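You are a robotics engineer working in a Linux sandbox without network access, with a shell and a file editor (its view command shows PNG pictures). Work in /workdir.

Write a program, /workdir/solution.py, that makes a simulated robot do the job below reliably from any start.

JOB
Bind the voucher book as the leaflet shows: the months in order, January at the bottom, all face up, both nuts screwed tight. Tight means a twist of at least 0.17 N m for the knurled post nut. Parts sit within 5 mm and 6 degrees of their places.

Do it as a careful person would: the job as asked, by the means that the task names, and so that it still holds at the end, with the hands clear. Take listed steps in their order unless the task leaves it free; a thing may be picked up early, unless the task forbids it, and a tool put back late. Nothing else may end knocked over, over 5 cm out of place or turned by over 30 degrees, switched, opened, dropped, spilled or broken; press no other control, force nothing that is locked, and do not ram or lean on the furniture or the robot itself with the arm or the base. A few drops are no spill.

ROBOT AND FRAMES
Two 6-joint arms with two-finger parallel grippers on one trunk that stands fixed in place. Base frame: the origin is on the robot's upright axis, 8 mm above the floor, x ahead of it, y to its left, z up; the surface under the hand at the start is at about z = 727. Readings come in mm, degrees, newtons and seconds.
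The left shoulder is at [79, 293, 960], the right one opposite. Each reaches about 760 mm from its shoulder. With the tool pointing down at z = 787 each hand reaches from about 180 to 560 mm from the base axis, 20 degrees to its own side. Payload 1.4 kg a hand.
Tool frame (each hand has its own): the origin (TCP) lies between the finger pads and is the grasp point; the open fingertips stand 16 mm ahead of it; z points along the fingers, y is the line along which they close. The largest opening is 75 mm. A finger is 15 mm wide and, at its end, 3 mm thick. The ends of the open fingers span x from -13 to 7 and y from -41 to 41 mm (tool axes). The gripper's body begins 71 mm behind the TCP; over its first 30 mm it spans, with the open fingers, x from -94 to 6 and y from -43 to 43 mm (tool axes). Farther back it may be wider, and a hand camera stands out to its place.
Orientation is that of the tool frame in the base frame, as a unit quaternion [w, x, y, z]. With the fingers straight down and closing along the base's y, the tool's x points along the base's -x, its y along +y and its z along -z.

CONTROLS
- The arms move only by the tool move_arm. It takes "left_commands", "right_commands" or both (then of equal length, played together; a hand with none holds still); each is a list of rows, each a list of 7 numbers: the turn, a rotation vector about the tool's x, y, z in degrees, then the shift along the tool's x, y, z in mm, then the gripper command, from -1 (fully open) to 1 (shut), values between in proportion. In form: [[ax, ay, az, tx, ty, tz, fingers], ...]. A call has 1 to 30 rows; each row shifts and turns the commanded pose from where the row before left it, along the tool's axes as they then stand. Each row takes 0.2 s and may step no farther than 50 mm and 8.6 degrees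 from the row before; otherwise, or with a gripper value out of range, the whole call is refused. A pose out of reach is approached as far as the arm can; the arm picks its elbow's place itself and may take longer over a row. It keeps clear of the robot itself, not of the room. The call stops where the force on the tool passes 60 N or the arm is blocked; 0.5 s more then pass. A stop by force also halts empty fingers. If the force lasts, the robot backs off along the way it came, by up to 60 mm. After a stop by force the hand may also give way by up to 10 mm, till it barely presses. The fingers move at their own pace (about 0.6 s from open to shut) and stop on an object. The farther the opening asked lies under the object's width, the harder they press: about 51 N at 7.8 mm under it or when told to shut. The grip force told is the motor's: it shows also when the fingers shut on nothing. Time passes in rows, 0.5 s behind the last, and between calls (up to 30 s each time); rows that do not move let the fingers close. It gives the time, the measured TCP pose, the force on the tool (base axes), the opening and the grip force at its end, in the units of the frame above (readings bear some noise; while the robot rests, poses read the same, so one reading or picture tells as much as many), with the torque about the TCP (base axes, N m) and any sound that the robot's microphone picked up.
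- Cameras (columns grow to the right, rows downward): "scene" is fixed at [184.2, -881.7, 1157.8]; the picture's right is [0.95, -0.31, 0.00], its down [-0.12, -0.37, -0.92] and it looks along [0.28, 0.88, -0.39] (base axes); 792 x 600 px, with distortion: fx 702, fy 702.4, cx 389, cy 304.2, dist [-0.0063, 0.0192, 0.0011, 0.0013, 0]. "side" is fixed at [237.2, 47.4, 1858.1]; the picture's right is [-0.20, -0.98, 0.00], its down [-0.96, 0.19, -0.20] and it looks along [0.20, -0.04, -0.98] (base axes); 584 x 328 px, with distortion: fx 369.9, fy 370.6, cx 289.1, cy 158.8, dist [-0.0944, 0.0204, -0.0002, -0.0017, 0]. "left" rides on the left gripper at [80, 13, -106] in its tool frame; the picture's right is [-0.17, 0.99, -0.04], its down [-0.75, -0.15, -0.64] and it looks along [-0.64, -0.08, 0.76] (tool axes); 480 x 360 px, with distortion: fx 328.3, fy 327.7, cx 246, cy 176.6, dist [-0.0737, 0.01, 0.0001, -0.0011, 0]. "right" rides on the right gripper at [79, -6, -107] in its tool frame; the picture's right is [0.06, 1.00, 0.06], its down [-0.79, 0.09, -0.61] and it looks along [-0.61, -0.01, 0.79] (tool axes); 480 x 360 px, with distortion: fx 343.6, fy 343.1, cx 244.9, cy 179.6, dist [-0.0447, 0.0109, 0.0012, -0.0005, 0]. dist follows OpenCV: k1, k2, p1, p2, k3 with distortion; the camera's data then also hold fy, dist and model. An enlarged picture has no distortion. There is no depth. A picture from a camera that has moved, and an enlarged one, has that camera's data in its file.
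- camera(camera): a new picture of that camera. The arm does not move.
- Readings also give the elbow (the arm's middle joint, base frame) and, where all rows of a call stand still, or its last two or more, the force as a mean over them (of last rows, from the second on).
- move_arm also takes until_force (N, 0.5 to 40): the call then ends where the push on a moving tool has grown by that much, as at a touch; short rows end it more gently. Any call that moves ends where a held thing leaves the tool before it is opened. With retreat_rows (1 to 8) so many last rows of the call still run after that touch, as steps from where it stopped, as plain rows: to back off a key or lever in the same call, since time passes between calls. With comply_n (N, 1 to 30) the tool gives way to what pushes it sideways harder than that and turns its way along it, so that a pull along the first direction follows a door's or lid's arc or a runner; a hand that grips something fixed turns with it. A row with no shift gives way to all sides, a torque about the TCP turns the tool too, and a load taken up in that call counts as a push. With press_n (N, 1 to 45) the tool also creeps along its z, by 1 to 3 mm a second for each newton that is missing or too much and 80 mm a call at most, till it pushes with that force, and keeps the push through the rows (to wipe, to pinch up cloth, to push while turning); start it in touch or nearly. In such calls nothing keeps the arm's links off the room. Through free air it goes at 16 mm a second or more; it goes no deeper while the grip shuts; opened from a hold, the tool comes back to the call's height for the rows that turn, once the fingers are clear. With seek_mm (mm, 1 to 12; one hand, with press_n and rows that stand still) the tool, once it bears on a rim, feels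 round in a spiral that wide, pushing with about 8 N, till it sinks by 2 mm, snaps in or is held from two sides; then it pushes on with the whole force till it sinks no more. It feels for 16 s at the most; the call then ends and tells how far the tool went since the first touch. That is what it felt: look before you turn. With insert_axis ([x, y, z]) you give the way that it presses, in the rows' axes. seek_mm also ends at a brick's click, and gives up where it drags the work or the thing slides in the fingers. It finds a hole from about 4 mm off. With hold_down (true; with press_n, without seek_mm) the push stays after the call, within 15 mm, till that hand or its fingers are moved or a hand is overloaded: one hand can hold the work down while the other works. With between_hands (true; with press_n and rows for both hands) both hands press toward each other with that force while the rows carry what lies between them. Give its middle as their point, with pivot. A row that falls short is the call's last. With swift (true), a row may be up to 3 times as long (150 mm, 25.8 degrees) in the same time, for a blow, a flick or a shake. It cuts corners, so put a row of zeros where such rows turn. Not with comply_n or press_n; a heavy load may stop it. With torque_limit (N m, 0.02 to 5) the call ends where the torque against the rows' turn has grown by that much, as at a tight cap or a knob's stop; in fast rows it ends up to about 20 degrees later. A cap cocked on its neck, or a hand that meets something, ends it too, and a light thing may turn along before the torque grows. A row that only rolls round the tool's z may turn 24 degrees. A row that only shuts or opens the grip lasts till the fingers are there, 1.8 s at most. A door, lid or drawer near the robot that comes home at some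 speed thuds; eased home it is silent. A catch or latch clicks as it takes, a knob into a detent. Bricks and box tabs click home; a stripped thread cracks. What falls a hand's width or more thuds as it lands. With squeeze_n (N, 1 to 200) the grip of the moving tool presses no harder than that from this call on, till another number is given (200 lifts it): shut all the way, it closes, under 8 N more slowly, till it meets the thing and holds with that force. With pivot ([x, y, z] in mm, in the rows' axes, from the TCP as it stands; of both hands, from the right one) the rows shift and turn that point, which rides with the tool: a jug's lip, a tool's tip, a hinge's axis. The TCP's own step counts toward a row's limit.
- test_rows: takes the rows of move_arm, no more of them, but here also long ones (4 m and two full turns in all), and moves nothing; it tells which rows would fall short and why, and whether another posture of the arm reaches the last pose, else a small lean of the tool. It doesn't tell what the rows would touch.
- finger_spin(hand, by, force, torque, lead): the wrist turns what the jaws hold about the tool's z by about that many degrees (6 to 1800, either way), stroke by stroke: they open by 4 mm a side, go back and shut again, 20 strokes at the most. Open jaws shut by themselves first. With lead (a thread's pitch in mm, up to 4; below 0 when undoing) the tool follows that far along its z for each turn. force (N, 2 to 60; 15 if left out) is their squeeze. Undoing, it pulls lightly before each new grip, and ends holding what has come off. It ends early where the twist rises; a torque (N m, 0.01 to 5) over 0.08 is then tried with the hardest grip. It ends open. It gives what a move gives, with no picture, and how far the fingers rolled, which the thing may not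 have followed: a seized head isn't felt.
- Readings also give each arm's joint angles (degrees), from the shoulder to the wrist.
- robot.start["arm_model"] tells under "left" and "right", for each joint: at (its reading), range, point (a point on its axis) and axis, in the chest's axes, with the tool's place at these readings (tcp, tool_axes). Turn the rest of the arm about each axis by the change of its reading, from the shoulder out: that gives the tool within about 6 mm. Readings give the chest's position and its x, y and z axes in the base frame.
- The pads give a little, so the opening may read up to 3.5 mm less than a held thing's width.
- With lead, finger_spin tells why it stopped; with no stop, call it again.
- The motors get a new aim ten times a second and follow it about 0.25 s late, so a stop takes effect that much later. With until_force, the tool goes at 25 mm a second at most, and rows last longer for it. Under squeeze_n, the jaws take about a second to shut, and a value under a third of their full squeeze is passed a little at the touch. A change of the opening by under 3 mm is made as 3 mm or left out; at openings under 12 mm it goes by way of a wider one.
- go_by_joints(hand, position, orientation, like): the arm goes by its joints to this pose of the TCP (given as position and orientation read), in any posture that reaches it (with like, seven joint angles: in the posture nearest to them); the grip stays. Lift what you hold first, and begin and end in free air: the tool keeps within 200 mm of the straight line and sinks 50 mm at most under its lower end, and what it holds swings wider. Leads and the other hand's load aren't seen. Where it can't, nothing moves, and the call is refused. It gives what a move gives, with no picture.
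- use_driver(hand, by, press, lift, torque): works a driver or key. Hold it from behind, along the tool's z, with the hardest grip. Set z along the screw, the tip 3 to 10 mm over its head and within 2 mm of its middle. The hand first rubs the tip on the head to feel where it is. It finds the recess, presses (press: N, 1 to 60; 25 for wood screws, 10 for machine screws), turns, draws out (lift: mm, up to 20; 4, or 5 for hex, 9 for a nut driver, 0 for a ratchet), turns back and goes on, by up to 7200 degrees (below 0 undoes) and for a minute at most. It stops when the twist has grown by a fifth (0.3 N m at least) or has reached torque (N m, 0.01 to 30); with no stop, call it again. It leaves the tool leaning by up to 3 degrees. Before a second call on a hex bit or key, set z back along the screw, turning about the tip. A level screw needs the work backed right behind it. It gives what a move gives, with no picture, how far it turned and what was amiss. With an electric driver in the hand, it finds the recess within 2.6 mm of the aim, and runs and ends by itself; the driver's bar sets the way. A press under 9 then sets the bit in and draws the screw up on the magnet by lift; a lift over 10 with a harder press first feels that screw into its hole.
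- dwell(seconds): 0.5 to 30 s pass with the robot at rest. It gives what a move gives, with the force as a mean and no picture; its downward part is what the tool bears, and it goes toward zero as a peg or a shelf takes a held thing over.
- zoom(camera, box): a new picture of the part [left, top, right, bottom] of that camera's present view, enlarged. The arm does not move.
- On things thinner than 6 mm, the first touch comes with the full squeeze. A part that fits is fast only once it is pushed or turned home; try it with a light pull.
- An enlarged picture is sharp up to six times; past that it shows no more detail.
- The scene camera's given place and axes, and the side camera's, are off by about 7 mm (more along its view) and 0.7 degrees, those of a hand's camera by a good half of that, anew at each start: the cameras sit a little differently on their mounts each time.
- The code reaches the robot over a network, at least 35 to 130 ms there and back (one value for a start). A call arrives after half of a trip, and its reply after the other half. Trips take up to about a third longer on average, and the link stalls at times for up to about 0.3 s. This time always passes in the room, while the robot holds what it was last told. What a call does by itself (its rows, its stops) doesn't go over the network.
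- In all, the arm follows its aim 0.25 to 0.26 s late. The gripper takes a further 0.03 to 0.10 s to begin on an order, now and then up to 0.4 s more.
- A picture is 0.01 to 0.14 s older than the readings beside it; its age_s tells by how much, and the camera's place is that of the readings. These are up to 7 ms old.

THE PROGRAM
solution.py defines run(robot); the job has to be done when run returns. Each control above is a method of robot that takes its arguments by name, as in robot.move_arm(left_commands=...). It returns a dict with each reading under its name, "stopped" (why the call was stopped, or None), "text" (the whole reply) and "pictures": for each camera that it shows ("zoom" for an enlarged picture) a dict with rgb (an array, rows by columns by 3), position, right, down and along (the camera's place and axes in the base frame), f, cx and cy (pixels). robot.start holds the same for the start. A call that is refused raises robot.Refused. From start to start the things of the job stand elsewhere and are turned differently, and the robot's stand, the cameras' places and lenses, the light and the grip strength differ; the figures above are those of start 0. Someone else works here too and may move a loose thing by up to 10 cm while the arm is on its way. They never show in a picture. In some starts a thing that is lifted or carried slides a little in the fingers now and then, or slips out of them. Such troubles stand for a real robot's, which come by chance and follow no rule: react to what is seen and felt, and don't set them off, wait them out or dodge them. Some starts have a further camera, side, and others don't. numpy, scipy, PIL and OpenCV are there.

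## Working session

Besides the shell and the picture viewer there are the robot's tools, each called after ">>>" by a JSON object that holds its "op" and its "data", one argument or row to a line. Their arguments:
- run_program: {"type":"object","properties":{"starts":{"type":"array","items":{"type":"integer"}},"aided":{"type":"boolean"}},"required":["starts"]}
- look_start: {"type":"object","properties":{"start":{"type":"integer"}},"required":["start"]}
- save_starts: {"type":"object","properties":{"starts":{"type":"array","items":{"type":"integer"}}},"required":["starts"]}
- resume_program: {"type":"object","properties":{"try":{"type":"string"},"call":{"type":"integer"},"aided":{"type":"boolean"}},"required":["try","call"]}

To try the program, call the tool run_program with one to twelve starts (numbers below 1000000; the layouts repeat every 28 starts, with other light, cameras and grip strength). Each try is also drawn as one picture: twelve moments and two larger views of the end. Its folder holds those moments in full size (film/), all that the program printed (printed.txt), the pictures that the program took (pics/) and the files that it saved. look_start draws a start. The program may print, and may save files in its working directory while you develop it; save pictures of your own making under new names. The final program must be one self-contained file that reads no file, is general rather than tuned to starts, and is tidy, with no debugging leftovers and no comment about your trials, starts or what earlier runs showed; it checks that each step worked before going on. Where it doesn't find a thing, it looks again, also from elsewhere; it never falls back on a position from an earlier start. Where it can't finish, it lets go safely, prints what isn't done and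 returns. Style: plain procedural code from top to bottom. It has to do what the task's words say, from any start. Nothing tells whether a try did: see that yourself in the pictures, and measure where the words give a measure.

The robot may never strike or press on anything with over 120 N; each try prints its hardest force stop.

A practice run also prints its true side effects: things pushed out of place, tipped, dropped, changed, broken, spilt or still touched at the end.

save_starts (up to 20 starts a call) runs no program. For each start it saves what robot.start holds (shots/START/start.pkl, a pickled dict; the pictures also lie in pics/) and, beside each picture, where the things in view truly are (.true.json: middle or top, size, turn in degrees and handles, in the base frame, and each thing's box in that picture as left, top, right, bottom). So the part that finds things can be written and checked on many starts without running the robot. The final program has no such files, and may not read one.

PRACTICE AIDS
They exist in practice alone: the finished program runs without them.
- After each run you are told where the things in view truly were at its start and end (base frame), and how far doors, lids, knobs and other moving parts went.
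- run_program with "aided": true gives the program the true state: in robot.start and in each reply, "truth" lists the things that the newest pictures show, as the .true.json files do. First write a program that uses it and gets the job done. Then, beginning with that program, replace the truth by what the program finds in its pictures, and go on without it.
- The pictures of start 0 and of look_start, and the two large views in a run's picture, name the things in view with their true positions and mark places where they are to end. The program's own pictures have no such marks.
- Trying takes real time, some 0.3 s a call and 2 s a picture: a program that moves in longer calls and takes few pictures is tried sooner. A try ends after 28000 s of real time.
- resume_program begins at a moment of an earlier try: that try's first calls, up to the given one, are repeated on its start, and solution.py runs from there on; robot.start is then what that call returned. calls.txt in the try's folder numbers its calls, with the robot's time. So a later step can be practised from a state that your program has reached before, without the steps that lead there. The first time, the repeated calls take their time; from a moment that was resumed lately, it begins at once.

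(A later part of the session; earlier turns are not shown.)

```bash
cd /workdir && cat src/g_plan.py src/h_look.py
```

```text
# ---------------------------------------------------------------- planning

def grasp(w, kind, heading, pitch, along=0.0, lean=0.0):
    """The tool's pose on a part, with the fingertips as low as its underside."""
    pose = tool_pose((0, 0, 0), heading, 0, lean) @ frame(rot(y=pitch))
    pinch = apply(pose, (0, 0, 12))
    lowest = apply(pose, [(x, y * SIZE[kind][1], 16) for x in (-4.5, 7) for y in (-0.5, 0.5)])[:, 2].min()
    return shifted(pose, rot(z=heading) @ (along * w["scale"], 0, 0) - (*pinch[:2], lowest + SIZE[kind][2] * w["scale"]))


def binding_grasps(w, kind):
    """The grasps by which a part is put on the posts, with the camera looking down on it."""
    if kind == "nut":
        return [grasp(w, kind, heading, 0) @ frame(None, (0, 0, -2)) for heading in range(0, 360, 30)]
    return [grasp(w, kind, heading, 25, -10) for heading in ((0, 180) if kind == "bar" else (0,))]


def carrying_grasps(w, kind):
    """The grasps by which a part may be moved on the table, surest first."""
    if kind == "back":
        height = max(85, stack_height(w) + 18) * w["scale"]
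        return [tool_pose((x * w["scale"], y * w["scale"], height), heading, pitch)
                for pitch in (-30, -45, -10) for heading in (-100, -80, -125, -55, 90) for x, y, _ in POSTS]
    if kind == "nut":
        return [grasp(w, kind, heading, pitch) for pitch in (0, -20, 25, -40) for heading in range(0, 360, 30)]
    ways = [(0, 0, 0), (15, 0, 0), (-15, 0, 0), (25, 0, 0), (-28, 0, 0), (0, -22, 0), (0, 22, 0), (-28, 15, 0),
            (-41, 15, 0), (-43, 30, 0)]
    if kind == "bar":
        ways += [(pitch, along, side * 10) for pitch, along in ((0, 0), (-28, 0), (-40, 20)) for side in (-1, 1)]
    return [grasp(w, kind, heading, *way) for way in ways for heading in (0, 180)]


def dragging_grasps(w, kind):
    """The grasps at the very end of a part, by which it may be drawn along the table."""
    ways = [] if kind in ("nut", "back") else [(-35, 16), (-41, 10), (-45, 6), (-48, 5)]
    return [grasp(w, kind, heading, pitch, SIZE[kind][0] / 2 - inset) for pitch, inset in ways for heading in (0, 180)]


def spread(w, kind):
    """How wide the fingers open round a part."""
    return 36 if kind == "back" else round(min(FULL_OPENING, SIZE[kind][1] * w["scale"] + 15))


def in_reach(arm, tool):
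    return min(slack(arm, tool), slack(arm, shifted(tool, LIFT * UP)))


def can_grip(w, hand, name, tool, boxes, margin=0):
    return (in_reach(w[hand], tool) > 3 + margin
            and distances(boxes, tool, hand_balls(spread(w, kind_of(name)))).min() > 1 + 0.7 * margin)


def suits_binding(w, book, margin=0):
    """Whether the binding hand can thread parts and turn nuts on a back at this pose."""
    arm, top, grip = w[BINDER], shifted(book, POSTS[0, 2] * w["scale"] * UP), binding_grasps(w, "bundle")[0]
    tools = [top @ frame(rot(z=turn), step) @ grip for turn, step in ((0, (0, 0, -50)), (0, (0, 0, 30)), (-15, (35, 0, 20)), (0, (0, -55, 20)))]
    tools += [nut_pose(w, tip + height * UP, turn) for tip in apply(book, POSTS * w["scale"])
              for height, turn in ((50, STROKE / 2), (20, 0), (20, -STROKE / 2))]
    return all(slack(arm, tool) > 2 + margin for tool in tools)


def nut_pose(w, position, turn=0.0):
    return tool_pose(position, bearing(w[BINDER]["base"] - position) + turn)


def free_spot(w, name, rating, suits):
    """The pose on the table with the lowest rating that suits and leaves room round the part, or None."""
    boxes, balls, z = room(w, name), part_balls(w, name), resting(w, kind_of(name))
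    spots = [hinge("z", yaw, (x, y, z)) for y in range(-360, 390, 30) for x in range(280 + abs(y) // 5, 600, 25)
             for yaw in range(-180, 180, 15)]
    return next((spot for spot in sorted(spots, key=rating) if suits(spot) and distances(boxes, spot, balls).min() > 14), None)


def plan_carry(w, hand, name, rating, suits):
    """A grasp and a free spot for moving a part with this hand, or None."""
    pose, boxes = w["parts"][name], room(w, name)
    grips = [grip for grip in carrying_grasps(w, kind_of(name)) if can_grip(w, hand, name, pose @ grip, boxes)]
    for grip in grips[:6]:
        spot = free_spot(w, name, rating, lambda spot: can_grip(w, hand, name, spot @ grip, boxes, 5) and suits(spot))
        if spot is not None:
            return grip, spot
    return None


def plan_handover(w, hand, name, grips):
    """A move after which the binding hand can take the part by one of these grasps."""
    pose, boxes = w["parts"][name], room(w, name)

    def effort(spot):
        from_book = norm(spot[:3, 3] - w["parts"]["back"][:3, 3])
        return norm(spot[:3, 3] - pose[:3, 3]) + abs(rotvec(inv(pose) @ spot)[2]) - min(from_book, 180)

    return plan_carry(w, hand, name, effort,
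                      lambda spot: any(can_grip(w, BINDER, name, spot @ grip, boxes, 10) for grip in grips))


def plan_book(w, hand):
    """A move that brings the back well within the binding hand's reach and away from the other parts."""
    boxes, balls = room(w, "back"), part_balls(w, "back")

    def hindrance(spot):
        if not -135 < bearing(spot[:3, 0]) < -45 or spot[1, 3] < 0:
            return 1000
        return spot[0, 3] + 0.9 * abs(spot[1, 3] - 240) - 2 * min(40, distances(boxes, spot, balls).min())

    return plan_carry(w, hand, "back", hindrance, lambda spot: suits_binding(w, spot, 8))


def plan_aside(w, hand, name, other):
    """A move that takes a part out of the way of another one."""
    pose, keep_off = w["parts"][name], np.array([w["parts"][other][:2, 3], w["parts"]["back"][:2, 3], (430, -40)])

    def effort(spot):
        crowding = np.maximum(0, 220 - norm(keep_off - spot[:2, 3])).sum()
        return norm(spot[:3, 3] - pose[:3, 3]) + abs(rotvec(inv(pose) @ spot)[2]) + 3 * crowding

    return plan_carry(w, hand, name, effort, lambda spot: norm(spot[:2, 3] - keep_off[0]) > 240)


def plan_drag(w, hand, name):
    """A grasp and a spot for drawing a far part nearer; or None."""
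    pose, boxes, balls = w["parts"][name], room(w, name), part_balls(w, name)
    inward, tightest = w[hand]["base"] - pose[:3, 3], min(4, distances(boxes, pose, balls).min() - 0.5)
    grips = [grip for grip in dragging_grasps(w, kind_of(name)) if can_grip(w, hand, name, pose @ grip, boxes)]
    if not grips or on_rack(w, name):
        return None

    def free(spot):
        return distances(boxes, spot, balls).min() > tightest and can_grip(w, hand, name, spot @ grips[0], boxes)

    ways = [[shifted(pose, length * rot(z=bearing(inward) + slant)[:, 0]) for length in range(10, int(norm(inward[:2])) - 610, 10)]
            for slant in (0, -20, 20)]
    way = max((list(itertools.takewhile(free, way)) for way in ways), key=len)
    return (grips[0], way[-1]) if len(way) >= 3 else None


def blade(w, hand, point, normal, depth, lean, roll):
    """The pose at which the shut fingers, leaning outward, touch an upright face at a point of its foot.

    With a roll, it is their front corner that reaches the point.
    """
    side = 1 if lean > 0 else -1
    pose = tool_pose(point, bearing(point - w[hand]["base"]) - 90 * side, 0, lean)
    if roll:
        return pose @ hinge("z", side * roll) @ frame(None, (-6.5, -2.5 * side, -15.5))
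    pose, balls = pose @ frame(None, (0, -3 * side, -16)), hand_balls(0)
    centres = apply(pose, balls[:, :3]) - point
    low = centres[:, 2] - balls[:, 3] < depth
    return shifted(pose, -normal * (centres[low] @ normal - balls[low, 3]).min())


def on_rack(w, name):
    pose, rack = w["parts"][name], w["parts"].get("rack")
    return (rack is not None and name in ("cover", "bar") and pose[2, 3] > resting(w, name) + 4 - tilt(pose)
            and abs(apply(inv(rack), pose[:3, 3])[1]) < 60 * w["scale"] and norm(pose[:3, 3] - rack[:3, 3]) < 100)


def pushes(w, hand, name):
    """Ways to push a part: the touch's point and normal in its frame, the fingers' roll, and the poses that it runs through."""
    kind, scale = kind_of(name), w["scale"]
    a, b, height = np.array(SIZE[kind]) * scale / (2, 2, 1)
    pose = levelled(w["parts"][name], w["parts"][name][2, 3])
    if on_rack(w, name):
        rack = w["parts"]["rack"]
        far = np.sign(pose[:3, 1] @ rack[:3, 1])
        x = np.clip(apply(inv(pose), rack[:3, 3])[0], -8, 8)
        yield (np.array([x, far * b, 1 - 0.9 * height]), np.array([0, far, 0]), 0,
               [shifted(pose, -rack[:3, 1] * step) for step in range(0, 150, 10)])
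        return

    def slide(point, force):
        spin = np.cross(point, force)[2] / (0.65 * math.hypot(a, b)) ** 2
        share = 10 / norm(force + np.cross(spin * UP, point))
        return hinge("z", math.degrees(spin * share), force * share)

    touches = [((x * a, side * b), (0, side)) for side in (-1, 1) for x in (0, -0.2, 0.2, -0.45, 0.45, -0.8, 0.8)]
    touches += [((side * a, y * b), (side, 0)) for side in (-1, 1) for y in ((0,) if b < 20 else (-0.6, 0, 0.6))
                if side < 0 or name not in MONTHS or abs(y * b / 18 - (MONTHS.index(name) % 3 - 1)) > 0.5]
    for (point, normal), slant in itertools.product(touches, (0, -20, 20)):
        point, normal = np.r_[point, -height], np.r_[normal, 0]
        step = slide(point, rot(z=slant) @ -normal)
        yield point, normal, 0, list(itertools.accumulate([pose] + [step] * (9 if normal[0] else 11), np.matmul))
    for point in hole_points(w, kind, 0.25):
        inward = (w[hand]["base"] - apply(pose, point)) * (1, 1, 0) @ pose[:3, :3]
        if norm(inward) > 660 and kind != "nut":
            step = slide(point, inward / norm(inward))
            yield point, -inward / norm(inward), 33, [pose, pose @ step, pose @ step @ step]


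def plan_push(w, hand, name, bold):
    """A push that brings a part nearer or frees it, or None.

    It is given by the tool's way, the part's pose after it, and how far below that way the soft arm is to aim.
    A bold push may nudge other parts.
    """
    kind, boxes, balls, arm = kind_of(name), room(w, name), part_balls(w, name), w[hand]
    grips, racked = carrying_grasps(w, kind), on_rack(w, name)
    others = room(w, name, "rack") if racked else boxes
    far_grips = [grasp(w, kind, heading, *way) for heading in (0, 180) for way in ((0, 0), (-41, 15))]

    def settled(pose):
        rests = racked and apply(inv(w["parts"]["rack"]), pose[:3, 3])[1] > -43 * w["scale"]
        return levelled(pose, resting(w, kind) + rests * SIZE["rack"][2] * w["scale"])

    def trouble(pose):
        beyond = 18 - max(slack(w[h], shifted(pose @ grip, LIFT * UP)) for h in HANDS for grip in far_grips)
        remote = min(norm((apply(pose, hole_points(w, kind)) - w[h]["base"])[:, :2]).min() for h in HANDS) - 640
        return max(0, beyond) + 2 * max(0, remote) + max(0, 14 - distances(others, pose, balls).min())

    start = settled(w["parts"][name])
    tightest, now, options = min(3, distances(others, start, balls).min() - 0.5), trouble(start), []
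    for point, normal, roll, poses in pushes(w, hand, name):
        touches = 0
        for count, pose in enumerate(map(settled, poses[1:]), 2):
            touches += distances(others, pose, balls).min() < tightest
            if touches > 3 * bold or pose[0, 3] < 280:
                break
            fallen = pose[2, 3] < start[2, 3] - 1
            if count > 2 and not (fallen and distances(boxes, pose, balls).min() < 0):
                cost = trouble(pose) + count / 2 + 3 * touches + 50 * (fallen and kind == "bar") + roll / 3
                options.append((cost, point, normal, roll, poses[:count], pose))
    plans = []
    for cost, point, normal, roll, poses, end in sorted(options, key=lambda option: option[0]):
        if len(plans) >= 12 or cost > now + 40:
            break
        path = [(apply(pose, point), pose[:3, :3] @ normal) for pose in [poses[0] @ frame(None, (0 if roll else 7) * normal)] + poses]
        # The fingers' sloping rear edge rides up on a part, unless they stand steeply.
        sideways = math.sin(math.radians(bearing(path[0][1]) - bearing(path[0][0] - arm["base"])))
        leans = [15, 25, 35, 42, 48, 52, 55, 58, 60, -15, -25] + [-35, -42, -48, -52, -55] * (abs(sideways) < 0.45)
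        for lean in math.copysign(1, sideways) * np.array(leans):
            if in_reach(arm, blade(w, hand, *path[0], -point[2], lean, roll)) < 0:
                continue
            way = [blade(w, hand, *touch, -point[2], lean, roll) for touch in path]
            if (all(slack(arm, tool) > 0 for tool in way)
                    and all(distances(others, tool, hand_balls(0)).min() > 1 for tool in way[:2 if bold else None])):
                grippable = any(can_grip(w, h, name, end @ grip, boxes, 6) for h in HANDS for grip in grips)
                plans.append((cost - 45 * grippable, way, end, 14 if roll else 2))
                break
    best = min(plans, key=lambda plan: plan[0], default=None)
    return best[1:] if best and best[0] < now - 4 else None


def steps(w, name, hands):
    """What could be done next toward binding a part, best first: the deed, the hand, the part and the plan, or None."""
    kind, pose, boxes = kind_of(name), w["parts"][name], room(w, name)
    hands = sorted(hands, key=lambda hand: norm(pose[:3, 3] - w[hand]["base"]))
    if name == "back":
        yield from (("carry", hand, name, plan_book(w, hand)) for hand in sorted(hands, key=lambda hand: hand != BINDER))
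    else:
        grips = [grip for grip in binding_grasps(w, kind) if can_grip(w, BINDER, name, pose @ grip, boxes)]
        if grips and BINDER in hands:
            yield "bind", BINDER, name, [min(grips, key=lambda grip: abs(joints(w[BINDER], pose @ grip)[0][5]))]
        for grips in (binding_grasps(w, kind), [grasp(w, kind, 0, pitch) for pitch in (0, -28)]):
            yield from (("carry", hand, name, plan_handover(w, hand, name, grips)) for hand in hands)
        yield from (("drag", hand, name, plan_drag(w, hand, name)) for hand in hands)
        yield from (("push", hand, name, plan_push(w, hand, name, bold)) for bold in (False, True) for hand in hands)
    for other in neighbours(w, name, 220):
        yield from (("carry", hand, other, plan_aside(w, hand, other, name)) for hand in hands)
    for other in neighbours(w, name, 150):
        yield from (("push", hand, other, plan_push(w, hand, other, False)) for hand in hands)
    yield "look", hands[0], name, [pose]


def next_step(w, name, hands=HANDS):
    return next(step for step in steps(w, name, hands) if step[-1])


# ---------------------------------------------------------------- looking

def survey(w, nudge=0.0):
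    """Pictures of the whole table from both hands."""
    pictures = []
    for hand in HANDS:
        use(w, hand)
        travel(w, hand, park_pose(w, hand), FULL_OPENING)
        for pose in survey_poses(w, hand, nudge):
            follow(w, hand, swing(w[hand], aimed(w, hand), pose) + [pose])
            pictures.append(snap(w, hand))
    return pictures


def view_pose(w, hand, pose, distance):
    """A pose from which the hand's camera looks at a part as steeply and freely as it can."""
    arm, boxes, mount = w[hand], room(w), w[hand]["mount"]
    focus = apply(mount, np.array([0, -0.17, 1]) * distance)
    free = free_view(arm["lens"], mount, FULL_OPENING)
    ring = apply(pose, [(x, y, 0) for x in (-62, -30, 0, 30, 72) for y in (-28, 0, 28)])
    inward, options = bearing(arm["base"] - pose[:3, 3]), []
    for turn, pitch, lean in itertools.product(range(-120, 121, 20), (30, 15, 0, -15), range(0, 51, 10)):
        tool = tool_pose(pose[:3, 3], inward + turn, 0, math.copysign(lean, turn)) @ frame(rot(y=pitch)) @ frame(None, -focus)
        camera = tool @ mount
        slant = math.degrees(math.acos((camera[2, 3] - pose[2, 3]) / norm(camera[:3, 3] - pose[:3, 3])))
        hidden = 1 - sample(free, pixels(arm["lens"], apply(inv(camera), ring))).mean()
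        options.append((max(slant, 12) + 60 * hidden + 0.06 * norm(rotvec(inv(tool) @ aimed(w, hand))), tool))
    for _, tool in sorted(options, key=lambda option: option[0]):
        if slack(arm, tool) > 4 and clearance(w, hand, boxes, tool, FULL_OPENING) > 18:
            return tool
    return park_pose(w, hand) if distance > 400 else view_pose(w, hand, pose, distance + 50)


def by_the_posts(w, pose, reach=90):
    return norm(pose[:2, 3] - w["parts"]["back"][:2, 3]) < reach


def on_posts(w, picture, name):
    """Looks for a part on the posts by its print, and notes its pose if it is there."""
    kind, depth = kind_of(name), (POSTS[0, 2] - stack_height(w)) * w["scale"]
    guesses = [seat(w, kind, height) @ frame(rot(droop, 0, turn))
               for height in np.arange(-depth, 4, 4) for droop in (0, 14) for turn in (-3, 0, 3)]
    score, pose = find_print(picture, kind, w["scale"], w["prints"][name], guesses)
    log("PRINT", name, round(float(score), 2), difference(w["parts"][name], pose))
    if score > SAME_PRINT:
        w["parts"][name] = pose
    return score > SAME_PRINT


def is_part(w, picture, name, found):
    """Whether a fit shows this very part."""
    kind, pose, scale = kind_of(name), found["pose"], w["scale"]
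    if any(kind_of(other) == kind and other != name and norm((pose - at)[:3, 3]) < 18 for other, at in w["parts"].items()):
        return False
    if kind in PRINTED and by_the_posts(w, pose, 50):
        return name in w["prints"] and find_print(picture, kind, scale, w["prints"][name], [pose])[0] > SAME_PRINT
    if kind == "nut":
        return True
    if found["score"] < 0.7 or pose[2, 3] > w["table"] + 45 and not by_the_posts(w, pose, 50):
        return False
    if kind == "bundle":
        costs, unmoved = month_costs([picture], pose, scale), norm((pose - w["parts"][name])[:2, 3]) < 25
        return costs[MONTHS.index(name)] <= min(costs.min(), 2.5) + unmoved
    return True


def recognise(w, picture, name, reach, turn=None):
    """Looks for a part round its last place, and notes its pose and its print if it is there."""
    kind, last, scale = kind_of(name), w["parts"][name], w["scale"]
    if name in w["prints"] and by_the_posts(w, last, 60) and on_posts(w, picture, name):
        return True
    yaws = None if turn is None or kind == "nut" else bearing(last[:3, 0]) + np.arange(-turn, turn + 1, 3)
    lifts = [0, (SIZE["back"][2] + stack_height(w) - SIZE["bar"][2]) * scale] if kind == "nut" else [0]
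    if name in LAYERS:
        others = [-3, 10, *range(stack_height(w) + 7, 130 * by_the_posts(w, last), 12)]
        lifts = [last[2, 3] - resting(w, kind)]
        lifts += [lift * scale for lift in others if abs(lift * scale - lifts[0]) > 5]
    for lift in lifts:
        for found in candidates(w, [picture], kind, (*last[:2, 3], resting(w, kind) + lift), reach, 5, yaws):
            if is_part(w, picture, name, found):
                log("SEEN", name, round(found["score"], 2), difference(last, found["pose"]))
                w["parts"][name] = found["pose"]
                if kind in PRINTED and (name not in w["prints"] or min(found["score"], found["seen"]) > 0.8):
                    w["prints"][name] = relief(picture, kind, scale, found["pose"])
                return True
    return False


def wide_views(w, hand, pose):
    """Pictures of the surroundings of a pose, one after the other."""
    for step in ((0, 0, 0), (-50, 80, 0), (50, 80, 0), (50, -80, 0), (-50, -80, 0)):
        travel(w, hand, view_pose(w, hand, shifted(pose, step), 300), FULL_OPENING)
        yield snap(w, hand)


def look(w, hand, name, tool=None):
    """Finds a loose part from close by; if it has gone, searches round its place and then the whole table."""
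    use(w, hand)
    for _ in range(3):
        last = w["parts"][name]
        travel(w, hand, view_pose(w, hand, last, 195) if tool is None else tool, FULL_OPENING)
        close, tool = snap(w, hand), None
        if recognise(w, close, name, 40, 24) or recognise(w, close, name, 130):
            if norm(w["parts"][name][:3, 3] - last[:3, 3]) < 35:
                for other in neighbours(w, name, 125):
                    if sample(close["free"], project(close, apply(w["parts"][other], corners(kind_of(other), 1)))).sum() > 2:
                        recognise(w, close, other, 50, 30)
                return
        elif not any(recognise(w, picture, name, 190) for picture in wide_views(w, hand, last)):
            w["surveys"] += 1
            if w["surveys"] <= MOST_SURVEYS:
                w["parts"].update(find_parts(w, survey(w), [part for part in ORDER if part not in w["bound"]]))
            break
    raise RuntimeError(f"{name} wasn't where it had been")


def find_book(w, picture):
    """Looks for the book by the topmost print or by its bare back, and notes its pose if it is there."""
    printed, scale = [name for name in w["bound"] if name in w["prints"]], w["scale"]
    if not printed:
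        return recognise(w, picture, "back", 130)
    kind, height = kind_of(printed[-1]), sum(SIZE[kind_of(name)][2] for name in printed) * scale
    top = shifted(w["parts"]["back"], height * UP)
    guesses = [pose @ turn for _, pose in search([picture], kind, scale, top[:3, 3], 130) for turn in (np.eye(4), HALF_TURN)]
    score, pose = find_print(picture, kind, scale, w["prints"][printed[-1]], guesses + [top])
    log("BOOK", round(float(score), 2), difference(top, pose))
    if score > 0.8:
        w["parts"]["back"] = levelled(pose, pose[2, 3] - height)
    return score > 0.8


def look_at_book(w):
    use(w, BINDER)
    for _ in range(3):
        last = w["parts"]["back"]
        top = shifted(last, stack_height(w) * w["scale"] * UP)
        travel(w, BINDER, view_pose(w, BINDER, top, 300 - stack_height(w)), FULL_OPENING)
        if not any(find_book(w, picture) for picture in itertools.chain([snap(w, BINDER)], wide_views(w, BINDER, top))):
            break
        if norm((w["parts"]["back"] - last)[:3, 3]) < 30:
            return
    raise RuntimeError("the book isn't to be seen")
```

```bash
cd /workdir && cat src/i_act.py src/ii_nuts.py
```

```text
# ---------------------------------------------------------------- moving parts on the table

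def width_of(w, name):
    return (5.7 if name == "back" else SIZE[kind_of(name)][1]) * w["scale"]


def holds(w, hand, name):
    return -5.5 < opening(w, hand) - width_of(w, name) < 3 and w["reply"][hand + "_finger_force"] > 1.0


def bear(w, hand, least, most):
    """Moves the tool up or down till it presses on what is under it with between least and most newtons."""
    for _ in range(5):
        force = w["reply"][hand + "_wrist_force"][2]
        if least <= force <= most:
            return
        straight(w, hand, shifted(aimed(w, hand), np.clip((force - (least + most) / 2) / 3.5, -5, 4) * UP))


def take(w, hand, name, grip):
    """Grips a part lightly, with the fingertips barely touching the table."""
    arm, kind, tool, width = w[hand], kind_of(name), w["parts"][name] @ grip, width_of(w, name)
    travel(w, hand, shifted(tool, LIFT * UP), spread(w, kind))
    straight(w, hand, shifted(tool, 14 * UP))
    trim(w, hand)
    straight(w, hand, shifted(tool, -DIG[kind] * UP), 6)
    bear(w, hand, -3, 3.2)
    fingers(w, hand, max(0, width - BITE[kind]), squeeze_n=SQUEEZE[kind])
    log("GRIP", name, hand, round(opening(w, hand) / w["scale"], 1), w["reply"][hand + "_finger_force"], (here(w, hand) - tool)[:3, 3], round(grip[2, 0], 2))
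    if kind in ("bundle", "cover") and abs(opening(w, hand) - width) > 1.3:
        bowed = opening(w, hand) < width
        fingers(w, hand, width + 5, squeeze_n=15)
        fingers(w, hand, width - BITE[kind], squeeze_n=SQUEEZE[kind] * (0.65 if bowed else 1.5))
        log("GRIP AGAIN", round(opening(w, hand) / w["scale"], 1), w["reply"][hand + "_finger_force"])
    if not holds(w, hand, name):
        raise RuntimeError(f"the fingers missed {name}")
    arm.update(load=name, held=inv(grip))


def pick(w, hand, name, grip):
    take(w, hand, name, grip)
    over_posts = post_tips(w)[0, 2] + 20 - w["parts"][name][2, 3]
    among_posts = name != "back" and by_the_posts(w, w["parts"][name], 60)
    straight(w, hand, shifted(w["parts"][name] @ grip, max(LIFT, over_posts * among_posts) * UP), 12)


def let_go(w, hand):
    """Opens the fingers and notes where that leaves the part."""
    arm, name = w[hand], w[hand]["load"]
    w["parts"][name], arm["load"] = levelled(here(w, hand) @ arm["held"], resting(w, kind_of(name))), None
    fingers(w, hand, spread(w, kind_of(name)))


def rise(w, hand, height=LIFT):
    straight(w, hand, raised(w[hand], aimed(w, hand), aimed(w, hand)[2, 3] + height), 20)


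def put(w, hand, spot):
    tool = spot @ inv(w[hand]["held"])
    travel(w, hand, shifted(tool, LIFT * UP))
    straight(w, hand, tool, 8)
    let_go(w, hand)
    rise(w, hand)


def carry(w, hand, name, grip, spot):
    pick(w, hand, name, grip)
    put(w, hand, spot)


def drag(w, hand, name, grip, spot):
    take(w, hand, name, grip)
    straight(w, hand, shifted(spot @ grip, 3 * UP), 10)
    let_go(w, hand)
    rise(w, hand)


def push(w, hand, name, way, end, press):
    fingers(w, hand, 0, squeeze_n=200)
    travel(w, hand, shifted(way[0], LIFT * UP))
    straight(w, hand, shifted(way[0], 14 * UP))
    trim(w, hand)
    w["parts"][name] = end
    straight(w, hand, shifted(way[0], -press * UP), 6)
    for pose in way[1:]:
        straight(w, hand, shifted(pose, -press * UP), 6)
        trim(w, hand, 0.3, (1, 1, 0))
    straight(w, hand, shifted(way[-1], 0.5 * (way[-2] - way[-1])[:3, 3] + 6 * UP))
    rise(w, hand)
    trim(w, hand)


# ---------------------------------------------------------------- binding

def see_load(w):
    """Measures how the part sits in the binding hand."""
    arm, picture = w[BINDER], snap(w, BINDER)
    kind, results = kind_of(arm["load"]), []
    for slide, turn in ((0, 0), (-7, 0), (7, 0), (0, 12), (0, -12), (-14, 0), (14, 0)):
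        result = {"pose": picture["tool"] @ arm["held"] @ frame(rot(y=turn), (slide, 0, 0))}
        for _ in range(2):
            result = fit([picture], kind, w["scale"], result["pose"], 4, 4)
        results.append((min(result["score"], result["groups"][4:].max()), result["pose"]))
        if results[-1][0] > 0.85:
            break
    score, pose = max(results, key=lambda rated: rated[0])
    log("HELD", round(score, 2), difference(picture["tool"] @ arm["held"], pose))
    if score < 0.6:
        raise RuntimeError(f"{arm['load']} sits badly in the fingers")
    arm["held"] = inv(picture["tool"]) @ pose
    return picture


def post_tips(w):
    return apply(w["parts"]["back"], POSTS * w["scale"])


def seat(w, kind, height):
    """The pose of a part whose holes are in line with the posts, with its underside at a height over their tips."""
    book, scale = w["parts"]["back"], w["scale"]
    return book @ frame(None, (0, (POSTS[0, 1] - HOLES[kind][0][1]) * scale, (POSTS[0, 2] + SIZE[kind][2]) * scale + height))


def peek_pose(w):
    """The pose nearest to threading from which both tips show past the fingers and the held part."""
    arm, name = w[BINDER], w[BINDER]["load"]
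    free = free_view(arm["lens"], arm["mount"], opening(w, BINDER))
    for low, high in blocks(w, name):
        box = apply(inv(arm["mount"]) @ arm["held"], np.array(list(itertools.product(*zip(low, high)))) * w["scale"])
        cv2.fillConvexPoly(free, cv2.convexHull(pixels(arm["lens"], box).round().astype(np.int32)), 0)
    rings = np.array([tip + 7 * rot(z=angle)[:, 0] for tip in post_tips(w) for angle in range(0, 360, 45)])
    steps = [hinge("z", turn, (x, y, 0)) for turn in range(-25, 11, 5) for x in range(-60, 61, 6) for y in range(-70, 31, 5)]
    for step in sorted(steps, key=lambda step: norm(apply(step, POSTS) - POSTS).sum()):
        tool = seat(w, kind_of(name), 12) @ step @ inv(arm["held"])
        if sample(free, pixels(arm["lens"], apply(inv(tool @ arm["mount"]), rings))).min() > 0.9 and slack(arm, tool) > 0:
            return tool
    raise RuntimeError("the posts can't be seen past the part")


def close_up(w, picture, point):
    """An enlarged picture round a point that the binding hand's camera sees."""
    half = np.array([60, 45])
    middle = np.clip(project(picture, point), half, picture["rgb"].shape[1::-1] - half)
    return snap(w, BINDER, (*middle - half, *middle + half))


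def see_tips(w, picture):
    """Corrects the book's pose from the tips of its posts; their spacing tells how far away they are."""
    found = [find_tip(close_up(w, picture, guess), guess, w["scale"]) for guess in post_tips(w)]
    (near, far), scores = zip(*found)
    eye, stretch = picture["camera"][:3, 3], norm(POSTS[1] - POSTS[0]) * w["scale"] / norm(far - near)
    log("TIPS", np.array([near, far] - post_tips(w))[:, :2].ravel(), np.array(scores), round(80 / stretch, 1))
    if min(scores) < 0.27 or abs(stretch - 1) > 0.035:
        return False
    middle = eye + stretch * ((near + far) / 2 - eye)
    w["parts"]["back"] = hinge("z", bearing(far - near), middle) @ frame(None, -POSTS.mean(0) * w["scale"])
    return True


def hole_offsets(w):
    """Where the lower ends of the held part's holes are, from the tips of the posts."""
    holes = hole_points(w, kind_of(w[BINDER]["load"]), 1)
    return apply(here(w, BINDER) @ w[BINDER]["held"], holes) - post_tips(w)


def feel_down(w, tool, depth, radius):
    """Lowers the tool in small circles, so that a hole that is a little off finds its post."""
    circles = [shifted(tool, radius * math.sin(math.pi * share) ** 0.5 * rot(z=900 * share)[:, 0] - depth * share * UP)
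               for share in np.linspace(0.05, 0.999, 18)]
    follow(w, BINDER, circles)


def thread(w, name):
    """Brings the holes of the held part over both posts; tells whether that worked."""
    arm, kind = w[BINDER], kind_of(name)
    travel(w, BINDER, shifted(peek_pose(w), 16 * UP))
    for retry in range(4):
        if retry == 0:
            see_load(w)
        straight(w, BINDER, peek_pose(w), 15)
        trim(w, BINDER)
        if not see_tips(w, see_load(w)):
            return False
        for height in (8, 5, 3):
            straight(w, BINDER, seat(w, kind, height) @ inv(arm["held"]), 15)
            trim(w, BINDER, 0.5)
        log("OVER", hole_offsets(w).ravel())
        feel_down(w, seat(w, kind, 2) @ inv(arm["held"]), 7, 1.2 + 0.5 * retry)
        see_load(w)
        log("DOWN", hole_offsets(w).ravel())
        if hole_offsets(w)[:, 2].max() < -1.5:
            feel_down(w, seat(w, kind, -5) @ inv(arm["held"]), 9, 0.8)
            see_load(w)
            log("DEEP", hole_offsets(w).ravel())
            if hole_offsets(w)[:, 2].max() < -9.5:
                return True
        straight(w, BINDER, shifted(aimed(w, BINDER), (12 - hole_offsets(w)[:, 2].min()) * UP), 5)
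    return False


def height_on_posts(w, name):
    """How far over its place on the stack a part is, at each of its holes; None if it isn't on both posts."""
    kind = kind_of(name)
    holes = apply(inv(w["parts"]["back"]) @ w["parts"][name], np.pad(HOLES[kind], ((0, 0), (0, 1))) * w["scale"]) / w["scale"]
    holes = holes[holes[:, 0].argsort()] - SIZE[kind][2] * UP
    if norm((holes - POSTS)[:, :2]).max() > 7:
        return None
    return holes[:, 2] - stack_height(w)


def in_place(w, name):
    heights = height_on_posts(w, name)
    log("HEIGHTS", heights)
    return heights is not None and heights.mean() < 3.5 and heights.max() < 6


def press_down(w, name):
    """Pushes a part that hangs on the posts down with the shut fingers, beginning at its higher end."""
    book, scale, heights = w["parts"]["back"], w["scale"], height_on_posts(w, name)
    top = POSTS[heights.argmax()] * (0.6, 1, 1) + 20 * UP
    bottom = (0, POSTS[0, 1], max(stack_height(w) + SIZE[kind_of(name)][2] - 2, POSTS[0, 2] - 62))
    ways = [[book @ tool_pose(np.multiply(point, scale), heading) @ frame(None, (0, 0, -16)) for point in (top, bottom)]
            for heading in (-90, 90)]
    start, end = max(ways, key=lambda way: slack(w[BINDER], way[0]))
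    use(w, BINDER)
    fingers(w, BINDER, 0, squeeze_n=200)
    travel(w, BINDER, start)
    w["parts"][name] = shifted(w["parts"][name], -heights.mean() * scale * UP)
    straight(w, BINDER, end, 5, until_force=35)
    straight(w, BINDER, shifted(end, (start[2, 3] - end[2, 3]) * UP))


def lay_on(w, name):
    """Threads the held part, leads it down the posts, lets go and tells whether it lies on the stack."""
    arm, kind = w[BINDER], kind_of(name)
    if not thread(w, name):
        free_hands(w)
        look_at_book(w)
        return False
    room_left = (POSTS[0, 2] - stack_height(w)) * w["scale"]
    depth = min(room_left - 2, 60)
    # A part that slips here is on the posts already and is best left to slide down them.
    attempt(w, straight, BINDER, seat(w, kind, -depth) @ inv(arm["held"]), 6)
    let_go(w, BINDER)
    w["parts"][name] = seat(w, kind, -room_left)
    rise(w, BINDER, depth + 24)
    return recognise(w, snap(w, BINDER), name, 14, 6) and in_place(w, name)



# ---------------------------------------------------------------- the nuts

def see_nut(w, picture, guess):
    """The pose of a nut near the fingers, and the enlarged picture that it is taken from."""
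    enlarged, results = close_up(w, picture, guess[:3, 3] - 5 * UP), []
    for step in ((0, 0, 0), (4, 0, 0), (-4, 0, 0), (0, 4, 0), (0, -4, 0)):
        result = {"pose": shifted(guess, step)}
        for _ in range(2):
            result = fit([enlarged], "nut", w["scale"], result["pose"], 1, 1.5)
        results.append((result["score"] * (norm((result["pose"] - guess)[:3, 3]) < 16), result["pose"]))
        if results[-1][0] > 0.85:
            break
    score, pose = max(results, key=lambda rated: rated[0])
    log("NUT", round(score, 2), (pose - guess)[:3, 3], (inv(picture["tool"]) @ pose)[:3, 3])
    if score < 0.6:
        raise RuntimeError("the nut isn't between the fingers")
    return pose, enlarged


def held_upright(w):
    """Whether the held nut has its collar down, which leaves its top plain between the bore and the rim."""
    picture = snap(w, BINDER)
    pose, enlarged = see_nut(w, picture, picture["tool"] @ w[BINDER]["held"])
    spokes = np.array([np.outer(np.arange(5, 10, 0.5), rot(z=angle)[:, 0]) for angle in range(0, 360, 10)])
    tones = sample(cv2.GaussianBlur(enlarged["tone"], (0, 0), 1.5), project(enlarged, apply(pose, spokes * w["scale"])))
    return np.median(np.abs(np.diff(tones.mean(2))).max(1)) < 0.13


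def turn_over(w, name):
    """Takes the held nut to a free spot and rolls it over there, gripping it anew while it stands on its rim."""
    boxes, now = room(w, name), aimed(w, BINDER)

    def tool(spot, pitch, height):
        return tool_pose((*spot[:2, 3], w["table"] + height), bearing(spot[:3, 0]), pitch) @ frame(None, (0, 0, -9))

    w["turns"] += 1
    spot = free_spot(w, name, lambda spot: norm(difference(now, tool(spot, 0, 0))) + abs(spot[0, 3] - 480),
                     lambda spot: all(can_grip(w, BINDER, name, tool(spot, pitch, 9), boxes, 8) for pitch in (30, 0, -47)))
    if spot is None:
        raise RuntimeError("there is no room to turn the nut over")
    travel(w, BINDER, tool(spot, 0, LIFT + 9))
    straight(w, BINDER, tool(spot, 0, 8), 8)
    w["parts"][name], w[BINDER]["load"] = spot, None
    for before, after in ((8, 12.5), (12, 11)):
        fingers(w, BINDER, width_of(w, name) + 8)
        straight(w, BINDER, tool(spot, 30, before))
        fingers(w, BINDER, 0)
        follow(w, BINDER, line(tool(spot, 30, 22), tool(spot, -47, 22)) + [tool(spot, -47, after)])
    fingers(w, BINDER, spread(w, "nut"))
    rise(w, BINDER)


def turned(w, pose, angle):
    """The tool's pose after it has turned a nut clockwise by an angle."""
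    return frame(rot(z=-angle) @ pose[:3, :3], pose[:3, 3] - angle / 360 * LEAD * w["scale"] * UP)


def start_nut(w, name):
    """Sets the held nut on its post, gives it half a turn and tries by a light pull whether the thread has taken."""
    arm, post = w[BINDER], NUTS.index(name)

    def over(height):
        tool = nut_pose(w, post_tips(w)[post], STROKE / 2)
        return shifted(tool, tool[:3, 3] + height * UP - apply(tool @ arm["held"], -SIZE["nut"][2] * w["scale"] * UP))

    if w["turns"] < MOST_TURNS and not held_upright(w):
        turn_over(w, name)
        return False
    travel(w, BINDER, over(22))
    for retry in range(4):
        straight(w, BINDER, over(30), 5)
        free_pull = -w["reply"][BINDER + "_wrist_force"][2]
        picture, guess = snap(w, BINDER), post_tips(w)[post]
        arm["held"] = inv(picture["tool"]) @ see_nut(w, picture, picture["tool"] @ arm["held"])[0]
        tip, score = find_tip(close_up(w, picture, guess), guess, w["scale"])
        log("TIP", tip - guess, round(score, 2))
        if score < 0.27:
            break
        w["parts"]["back"] = shifted(w["parts"]["back"], tip - guess)
        for height in (18, 11, 7, 4.5):
            straight(w, BINDER, over(height), 15)
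            trim(w, BINDER, 0.5)
        log("OVER", hole_offsets(w)[post])
        feel_down(w, over(3), 6 + retry, 1.2 + 0.5 * retry)
        bear(w, BINDER, 4, 10)
        log("DOWN", hole_offsets(w)[post], w["reply"][BINDER + "_wrist_force"][2])
        tool = aimed(w, BINDER)
        follow(w, BINDER, [turned(w, tool, angle) for angle in range(12, STROKE + 1, 12)], swift=True)
        straight(w, BINDER, turned(w, over(6), STROKE), 3)
        log("PULL", free_pull, w["reply"][BINDER + "_wrist_force"][2], hole_offsets(w)[post])
        if -w["reply"][BINDER + "_wrist_force"][2] > free_pull + 1.8:
            straight(w, BINDER, turned(w, over(-1), STROKE), 3)
            let_go(w, BINDER)
            w["parts"][name] = frame(None, post_tips(w)[post] + (SIZE["nut"][2] - 2.5) * w["scale"] * UP)
            return True
        rise(w, BINDER, 16)
        follow(w, BINDER, [turned(w, over(22), angle) for angle in range(STROKE, -1, -20)], swift=True)
    free_hands(w)
    look_at_book(w)
    return False


def reach_for_nut(w, name):
    """Brings the open fingers round a nut on its post, turned back for a stroke, and gives the tool's pose there."""
    def tool():
        return nut_pose(w, w["parts"][name][:3, 3] + 5.5 * UP, STROKE / 2)

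    if norm(aimed(w, BINDER)[:3, 3] - tool()[:3, 3]) > 15:
        use(w, BINDER)
        travel(w, BINDER, shifted(tool(), 22 * UP), spread(w, "nut"))
        w["parts"][name] = see_nut(w, snap(w, BINDER), w["parts"][name])[0]
    back = STROKE / 2 - wrap(bearing(aimed(w, BINDER)[:3, 0]) - bearing(tool()[:3, 0]) + STROKE / 2)
    angles = np.linspace(back, 0, 2 + int(abs(back) / 21))[1:]
    follow(w, BINDER, [aimed(w, BINDER)] + [turned(w, tool(), angle) for angle in angles], spread(w, "nut"), swift=True)
    seen = see_nut(w, snap(w, BINDER), w["parts"][name])[0]
    w["parts"][name] = frame(None, (seen + w["parts"][name])[:3, 3] / 2)
    return tool()


def tighten(w, name):
    """Turns a nut in small steps, pressing the book to the table; tells whether the twist was reached."""
    straight(w, BINDER, turned(w, reach_for_nut(w, name), 28))
    fingers(w, BINDER, 0, squeeze_n=200)
    free = aimed(w, BINDER)
    bear(w, BINDER, 17, 30)
    pressed = aimed(w, BINDER)
    for angle in range(7, 120, 7):
        follow(w, BINDER, [turned(w, pressed, angle)])
        twist = w["reply"][BINDER + "_moment"][2]
        if twist > TWIST:
            break
    log("TWIST", twist, angle)
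    follow(w, BINDER, [turned(w, free, angle - 6)] * 3, spread(w, "nut"))
    return twist > TWIST


def screw_down(w, name):
    """Turns a nut down its thread, stroke by stroke; tells whether it is tight on the bar."""
    for _ in range(24):
        tool = shifted(reach_for_nut(w, name), -UP)
        gap = (w["parts"][name] - w["parts"]["back"])[2, 3] - (stack_height(w) + SIZE["nut"][2]) * w["scale"]
        log("GAP", round(gap, 1))
        stroke = [aimed(w, BINDER)] + [turned(w, tool, angle) for angle in range(20, STROKE + 1, 20)]
        if not follow(w, BINDER, stroke, 0, swift=True, squeeze_n=SQUEEZE["nut"], torque_limit=0.12):
            w["parts"][name] = turned(w, w["parts"][name], STROKE)
        elif gap < 3.5 and tighten(w, name):
            rise(w, BINDER)
            return True
    return False
```

```bash
cd /workdir && cat src/j_run.py; cat full_dev.py harness.py dev.py; cat R S L P
```

```text
# ---------------------------------------------------------------- the job

def prepare(w, pictures):
    """Adds a survey to the pictures, calibrates the arms and finds the parts; tells whether all were found."""
    names = ("back",) + ORDER
    pictures += survey(w, 25 if pictures else 0)
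    if adjust(w, pictures):
        w["parts"] = find_parts(w, pictures, names)
        rack = rack_under(w, w["parts"])
        if rack is not None:
            w["parts"]["rack"] = rack
    return all(name in w["parts"] for name in names)


def advance(w, name):
    """Takes the next step toward binding a part, after a fresh look; tells whether the part is in its place."""
    if name in LAYERS and by_the_posts(w, w["parts"][name], 60):
        look(w, BINDER, name, seat(w, "bundle", 30) @ binding_grasps(w, "bundle")[0])
        if in_place(w, name):
            return True
        if height_on_posts(w, name) is not None:
            press_down(w, name)
            return False
    if name in NUTS and w["parts"][name][2, 3] > post_tips(w)[0, 2] and norm(w["parts"][name][:2, 3] - post_tips(w)[NUTS.index(name), :2]) < 10:
        return screw_down(w, name)
    deed, hand, part, plan = next_step(w, name)
    for first in (True, False):
        look(w, hand, part, shifted(w["parts"][part] @ plan[0], 55 * UP) if deed == "bind" else None)
        seen = hand, part
        deed, hand, part, plan = next_step(w, name, HANDS if first else [hand])
        if seen == (hand, part):
            break
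    else:
        return False
    log("STEP", part, deed, hand)
    if deed == "bind":
        pick(w, hand, name, *plan)
        return start_nut(w, name) and screw_down(w, name) if name in NUTS else lay_on(w, name)
    if deed == "look":
        raise RuntimeError(f"there is no way to get at {name}")
    {"carry": carry, "drag": drag, "push": push}[deed](w, hand, part, *plan)
    if part == "back":
        look_at_book(w)
        return suits_binding(w, w["parts"]["back"])
    return False


def free_hands(w):
    """Lifts the hands clear and puts down what they still hold."""
    for hand in HANDS:
        arm = w[hand]
        if arm["load"] and not holds(w, hand, arm["load"]):
            let_go(w, hand)
        elif not arm["load"] and opening(w, hand) > 3 and w["reply"][hand + "_finger_force"] > 1:
            fingers(w, hand, min(FULL_OPENING, opening(w, hand) + 15), squeeze_n=200)
        height = 175 if "back" not in w["parts"] or by_the_posts(w, aimed(w, hand), 80) else 70
        rise(w, hand, max(0, w["table"] + height - aimed(w, hand)[2, 3]))
        if arm["load"]:
            name, grip, now, boxes = arm["load"], inv(arm["held"]), aimed(w, hand) @ arm["held"], room(w, arm["load"])
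            spot = free_spot(w, name, lambda spot: norm(difference(now, spot)),
                             lambda spot: can_grip(w, hand, name, spot @ grip, boxes, 10))
            put(w, hand, w["parts"][name] if spot is None else spot)
    return True


def attempt(w, action, *arguments):
    """Tells whether an action succeeded, or gives None if it ended in a mishap."""
    try:
        return bool(action(w, *arguments))
    except (RuntimeError, w["robot"].Refused) as mishap:
        log("MISHAP", mishap)
        w["mishap"] = str(mishap)
        return None


def insist(w, times, action, *arguments):
    """Repeats an action till it succeeds, and frees the hands after each mishap."""
    for _ in range(times):
        checkpoint(w, arguments)
        outcome = attempt(w, action, *arguments)
        if outcome:
            return True
        if outcome is None and not any(attempt(w, free_hands) for _ in range(4)):
            break
    return False


def withdraw(w):
    free_hands(w)
    for hand in HANDS:
        use(w, hand)
    return True


def bind(w):
    """Builds the book from the back up; gives what is left to do."""
    if not w["bound"] and not insist(w, MOST_STEPS, advance, "back"):
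        return "the back isn't within reach, so nothing is bound"
    for name in ORDER[len(w["bound"]):]:
        if not insist(w, MOST_STEPS, advance, name):
            return "not bound are " + ", ".join(ORDER[len(w["bound"]):])
        if name in LAYERS:
            del w["parts"][name]
        w["bound"].append(name)
    # The second nut presses the bundles together, which takes the load off the first.
    return None if insist(w, 5, tighten, NUTS[0]) else "the first nut may be loose"


def run(robot):
    w = begin(robot)
    if insist(w, 2, prepare, []):
        undone = bind(w)
    else:
        undone = "nothing is bound; not found are " + ", ".join(name for name in ("back",) + ORDER if name not in w["parts"])
    if not insist(w, 2, withdraw):
        print("The hands couldn't be withdrawn.")
    print(f"Not done: {undone}. Last mishap: {w['mishap']}." if undone else "The book is bound and both nuts are tight.")
import sys; sys.path.insert(0,'/workdir')
from harness import *
def run(robot):
    m.run(Logged(robot))
"""Development wrapper: logs every call, keeps truth, writes checkpoints."""
from dev import *
import traceback
LOG=[None]
def log(*a):
    if LOG[0] is None: LOG[0]=open('log.txt','w')
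    print(*a,file=LOG[0],flush=True)
class Logged:
    def __init__(s,robot,n=0):
        LOG[0]=None
        s.r=robot; s.start=robot.start; s.Refused=robot.Refused; s.n=n; s.T={}; s.raw={}; s.note(robot.start)
    def note(s,rep):
        if rep.get('truth'):
            s.last=rep['truth']
            s.T.update(things(rep['truth']))
            s.raw.update({(t['name'].split()[0].capitalize() if 'bundle' in t['name'] else t['name'].split()[-1]):dict(t,n=s.n) for t in rep['truth']})
    def __getattr__(s,name):
        def call(**k):
            rep=getattr(s.r,name)(**k); s.n+=1; s.note(rep)
            if name in('camera','zoom'): log(f'  #{s.n} {name} {k}'); return rep
            hs=[h for h in m.HANDS if h+'_commands' in k or k.get('hand')==h] or m.HANDS
            o={a:b for a,b in k.items() if 'commands' not in a}
            for h in hs:
                if h+'_position' in rep:
                    log(f"  #{s.n} t={rep['clock']:.1f} {name} {h[0]} n={len(k.get(h+'_commands',[]))} {o or ''} p={rep[h+'_position']} F={rep.get(h+'_mean force',rep[h+'_wrist_force'])} M={rep[h+'_moment']} gap={rep[h+'_opening']} grip={rep[h+'_finger_force']} {rep['stopped'] or ''}",{a:b for a,b in rep.items() if not a.startswith(('left_','right_','chest','left joints','right joints','stopped')) and a not in('stopped','text','clock','pictures','truth')} or '')
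            if name!='move_arm': log('     ',[l for l in rep['text'].split('\n') if not l.startswith(('left_','right_','chest','clock'))])
            return rep
        return call
def save(x,name): pickle.dump(x,open(name,'wb'))
def tr(robot,n):
    t=robot.raw.get(n); return None if t is None else (n,t['n'],t['centre'],t['yaw'],t['tilt'],t['foot_top_z'])
m.log=log
def after_survey(robot,s):
    import t10
    w,pics,T=None,None,None
    st,pics,T=pickle.load(open(f'/workdir/runs/007_start{s}/survey.pkl','rb'))
    w=pickle.load(open(f'/workdir/runs/007_start{s}/w.pkl','rb')); w0=m.begin(Fake(st))
    for h in m.HANDS: w[h]['aim']=m.to_read(w0[h],m.park_pose(w0,h))
    w['robot']=Logged(robot,72); w['reply']=robot.start
    return w,[fat(p,w) for p in pics],T
def checkpoint(w,name):
    R=w['robot'];log('CK',R.n,name,round(time.time()-T0));save({k:v for k,v in w.items() if k not in('robot','reply')},f'ck{R.n}.pkl')
T0=time.time()
m.checkpoint=checkpoint
if not hasattr(m,'snap0'):
    m.snap0=m.snap
    def snap(w,hand,box=None):
        p=m.snap0(w,hand,box);os.makedirs('p',exist_ok=True);q=slim(p);q['n']=w['robot'].n;save(q,f"p/{q['n']}.pkl");return p
    m.snap=snap
def from_ck(robot,run,n):
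    w=pickle.load(open(glob.glob(f'/workdir/runs/{run}*/ck{n}.pkl')[0],'rb'));w['robot']=Logged(robot,n);w['reply']=robot.start;w.setdefault('surveys',0);w.setdefault('turns',0);w.setdefault('mishap','');return w
def surveyed(robot,s):
    w,pics,T=after_survey(robot,s);st=pickle.load(open(f'/workdir/runs/007_start{s}/survey.pkl','rb'))[0];w0=m.begin(Fake(st))
    for h in m.HANDS: w[h]={**w0[h],**w[h]}
    w['bound']=[];w['parts']['rack']=m.rack_under(w,w['parts']);return w
import os; os.environ["OPENBLAS_NUM_THREADS"]="1"
import pickle,glob,json,time,sys,os,re
import numpy as np, cv2
np.set_printoptions(precision=2,suppress=True,linewidth=200)
def source(): return ''.join(open(f).read() for f in sorted(glob.glob('/workdir/src/*.py'))).rstrip()+'\n'
import types,linecache
linecache.cache['/workdir/main.py']=(0,None,source().splitlines(True),'/workdir/main.py')
m=types.ModuleType('m'); exec(compile(source(),'/workdir/main.py','exec'),m.__dict__); sys.modules['m']=m; m.log=print
from mont import mont
def things(L):
    T={}
    for t in L:
        n=t['name'].split()[0].capitalize() if 'bundle' in t['name'] else t['name'].split()[-1]
        b='bundle' in t['name']
        c=np.array([*t['centre'][:2],t['foot_top_z'][1] if n!='back' else t['foot_top_z'][0]+6])-b*m.rot(z=t['yaw'])@[6,0,0]
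        T[n]=m.frame(m.rot(z=t['yaw']),c)
        if n=='back': T['scale']=(t['size'][0]+t['size'][2])/279; T['table']=t['foot_top_z'][0]
    return T
def truth(s): return things([t for f in glob.glob(f'/workdir/shots/{s}/pics/*.true.json') for t in json.load(open(f))['things']])
def draw(p,items=(),k=1):
    im=cv2.resize(p['rgb'],None,fx=k,fy=k,interpolation=cv2.INTER_CUBIC)
    for kind,scale,T,col in items:
        P=m.outline(kind)[0]*scale if isinstance(kind,str) else np.array(kind,float)*scale
        for u in m.project(p,m.apply(T,P)): cv2.circle(im,tuple(((np.clip((u+.5)*k-.5,-99,9999))*16).round().astype(int).tolist()),12,col,-1,cv2.LINE_AA,4)
    return im
def ortho(pics,T,xr,yr,k=1):
    U,V=np.meshgrid(np.arange(xr[0],xr[1],1/k),-np.arange(-yr[1],-yr[0],1/k)); G=m.apply(T,np.stack([U,V,0*U],-1));a=0;b=1e-30
    for p in pics:
        uv=m.project(p,G);wt=(m.sample(p['free'],uv)/m.norm(G-p['camera'][:3,3])**8)[...,None];a=a+wt*m.sample(p['rgb'],uv);b=b+wt
    return (a/b).astype(np.uint8)
def slim(p): return {k:v for k,v in p.items() if k not in('tone','free')}
def fat(p,w=None):
    p['tone']=np.log(p['rgb'].astype(np.float32)+40)*1.15
    if w: m.register(w,p)
    return p
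class Fake:
    def __init__(s,st): s.start=st
cv2.setNumThreads(1)
if __name__=='__main__': open('/workdir/main.py','w').write(source())
#!/bin/bash
# ./R run call [parts...]: driver that resumes from a checkpoint
run=$1; n=$2; shift; shift
cat > /workdir/solution.py <<F
import sys; sys.path.insert(0,'/workdir')
from harness import *
def run(robot):
    w=from_ck(robot,'$run',$n);names=[x.replace('_',' ') for x in "$*".split()]
    if not names: log("END",m.bind(w)); return m.withdraw(w)
    for n in names:
        if not m.insist(w,18,m.advance,n): break
        if n in m.LAYERS: del w["parts"][n]
        if n in m.ORDER: w["bound"].append(n)
    checkpoint(w,'end')
F
#!/bin/bash
d=$(ls -d /workdir/runs/* | tail -1); [ -n "$1" ] && d=$(ls -d /workdir/runs/$1 | tail -1)
sed 's/  */ /g; s/\[ /[/g' $d/log.txt | grep -E "^[A-Z]|stopped|out of reach|sound|heard" | cut -c1-${W:-170}
#!/bin/bash
d=$(ls -d /workdir/runs/* | tail -1); [ -n "$1" ] && d=$(ls -d /workdir/runs/$1 | tail -1)
sed 's/  */ /g; s/move_arm //; s/M=\[[^]]*\]//' $d/log.txt | grep -v -E "camera|zoom" | cut -c1-${W:-220}
#!/usr/bin/env python
import sys; sys.path.insert(0,'/workdir')
import glob,pickle,cv2,os
from mont import mont
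d=sorted(glob.glob('/workdir/runs/'+sys.argv[1]))[-1];ns=[]
for a in sys.argv[2].split(','):
    a=a.split('-');ns+=range(int(a[0]),int(a[-1])+1)
ims=[]
for n in ns:
    if os.path.exists(f'{d}/p/{n}.pkl'):
        im=pickle.load(open(f'{d}/p/{n}.pkl','rb'))['rgb'].copy();cv2.putText(im,str(n),(5,25),0,.9,(255,0,0),2);ims.append(im)
mont(ims,'/workdir/v/a.jpg',int(sys.argv[3]) if len(sys.argv)>3 else 5,int(sys.argv[4]) if len(sys.argv)>4 else 300)
```

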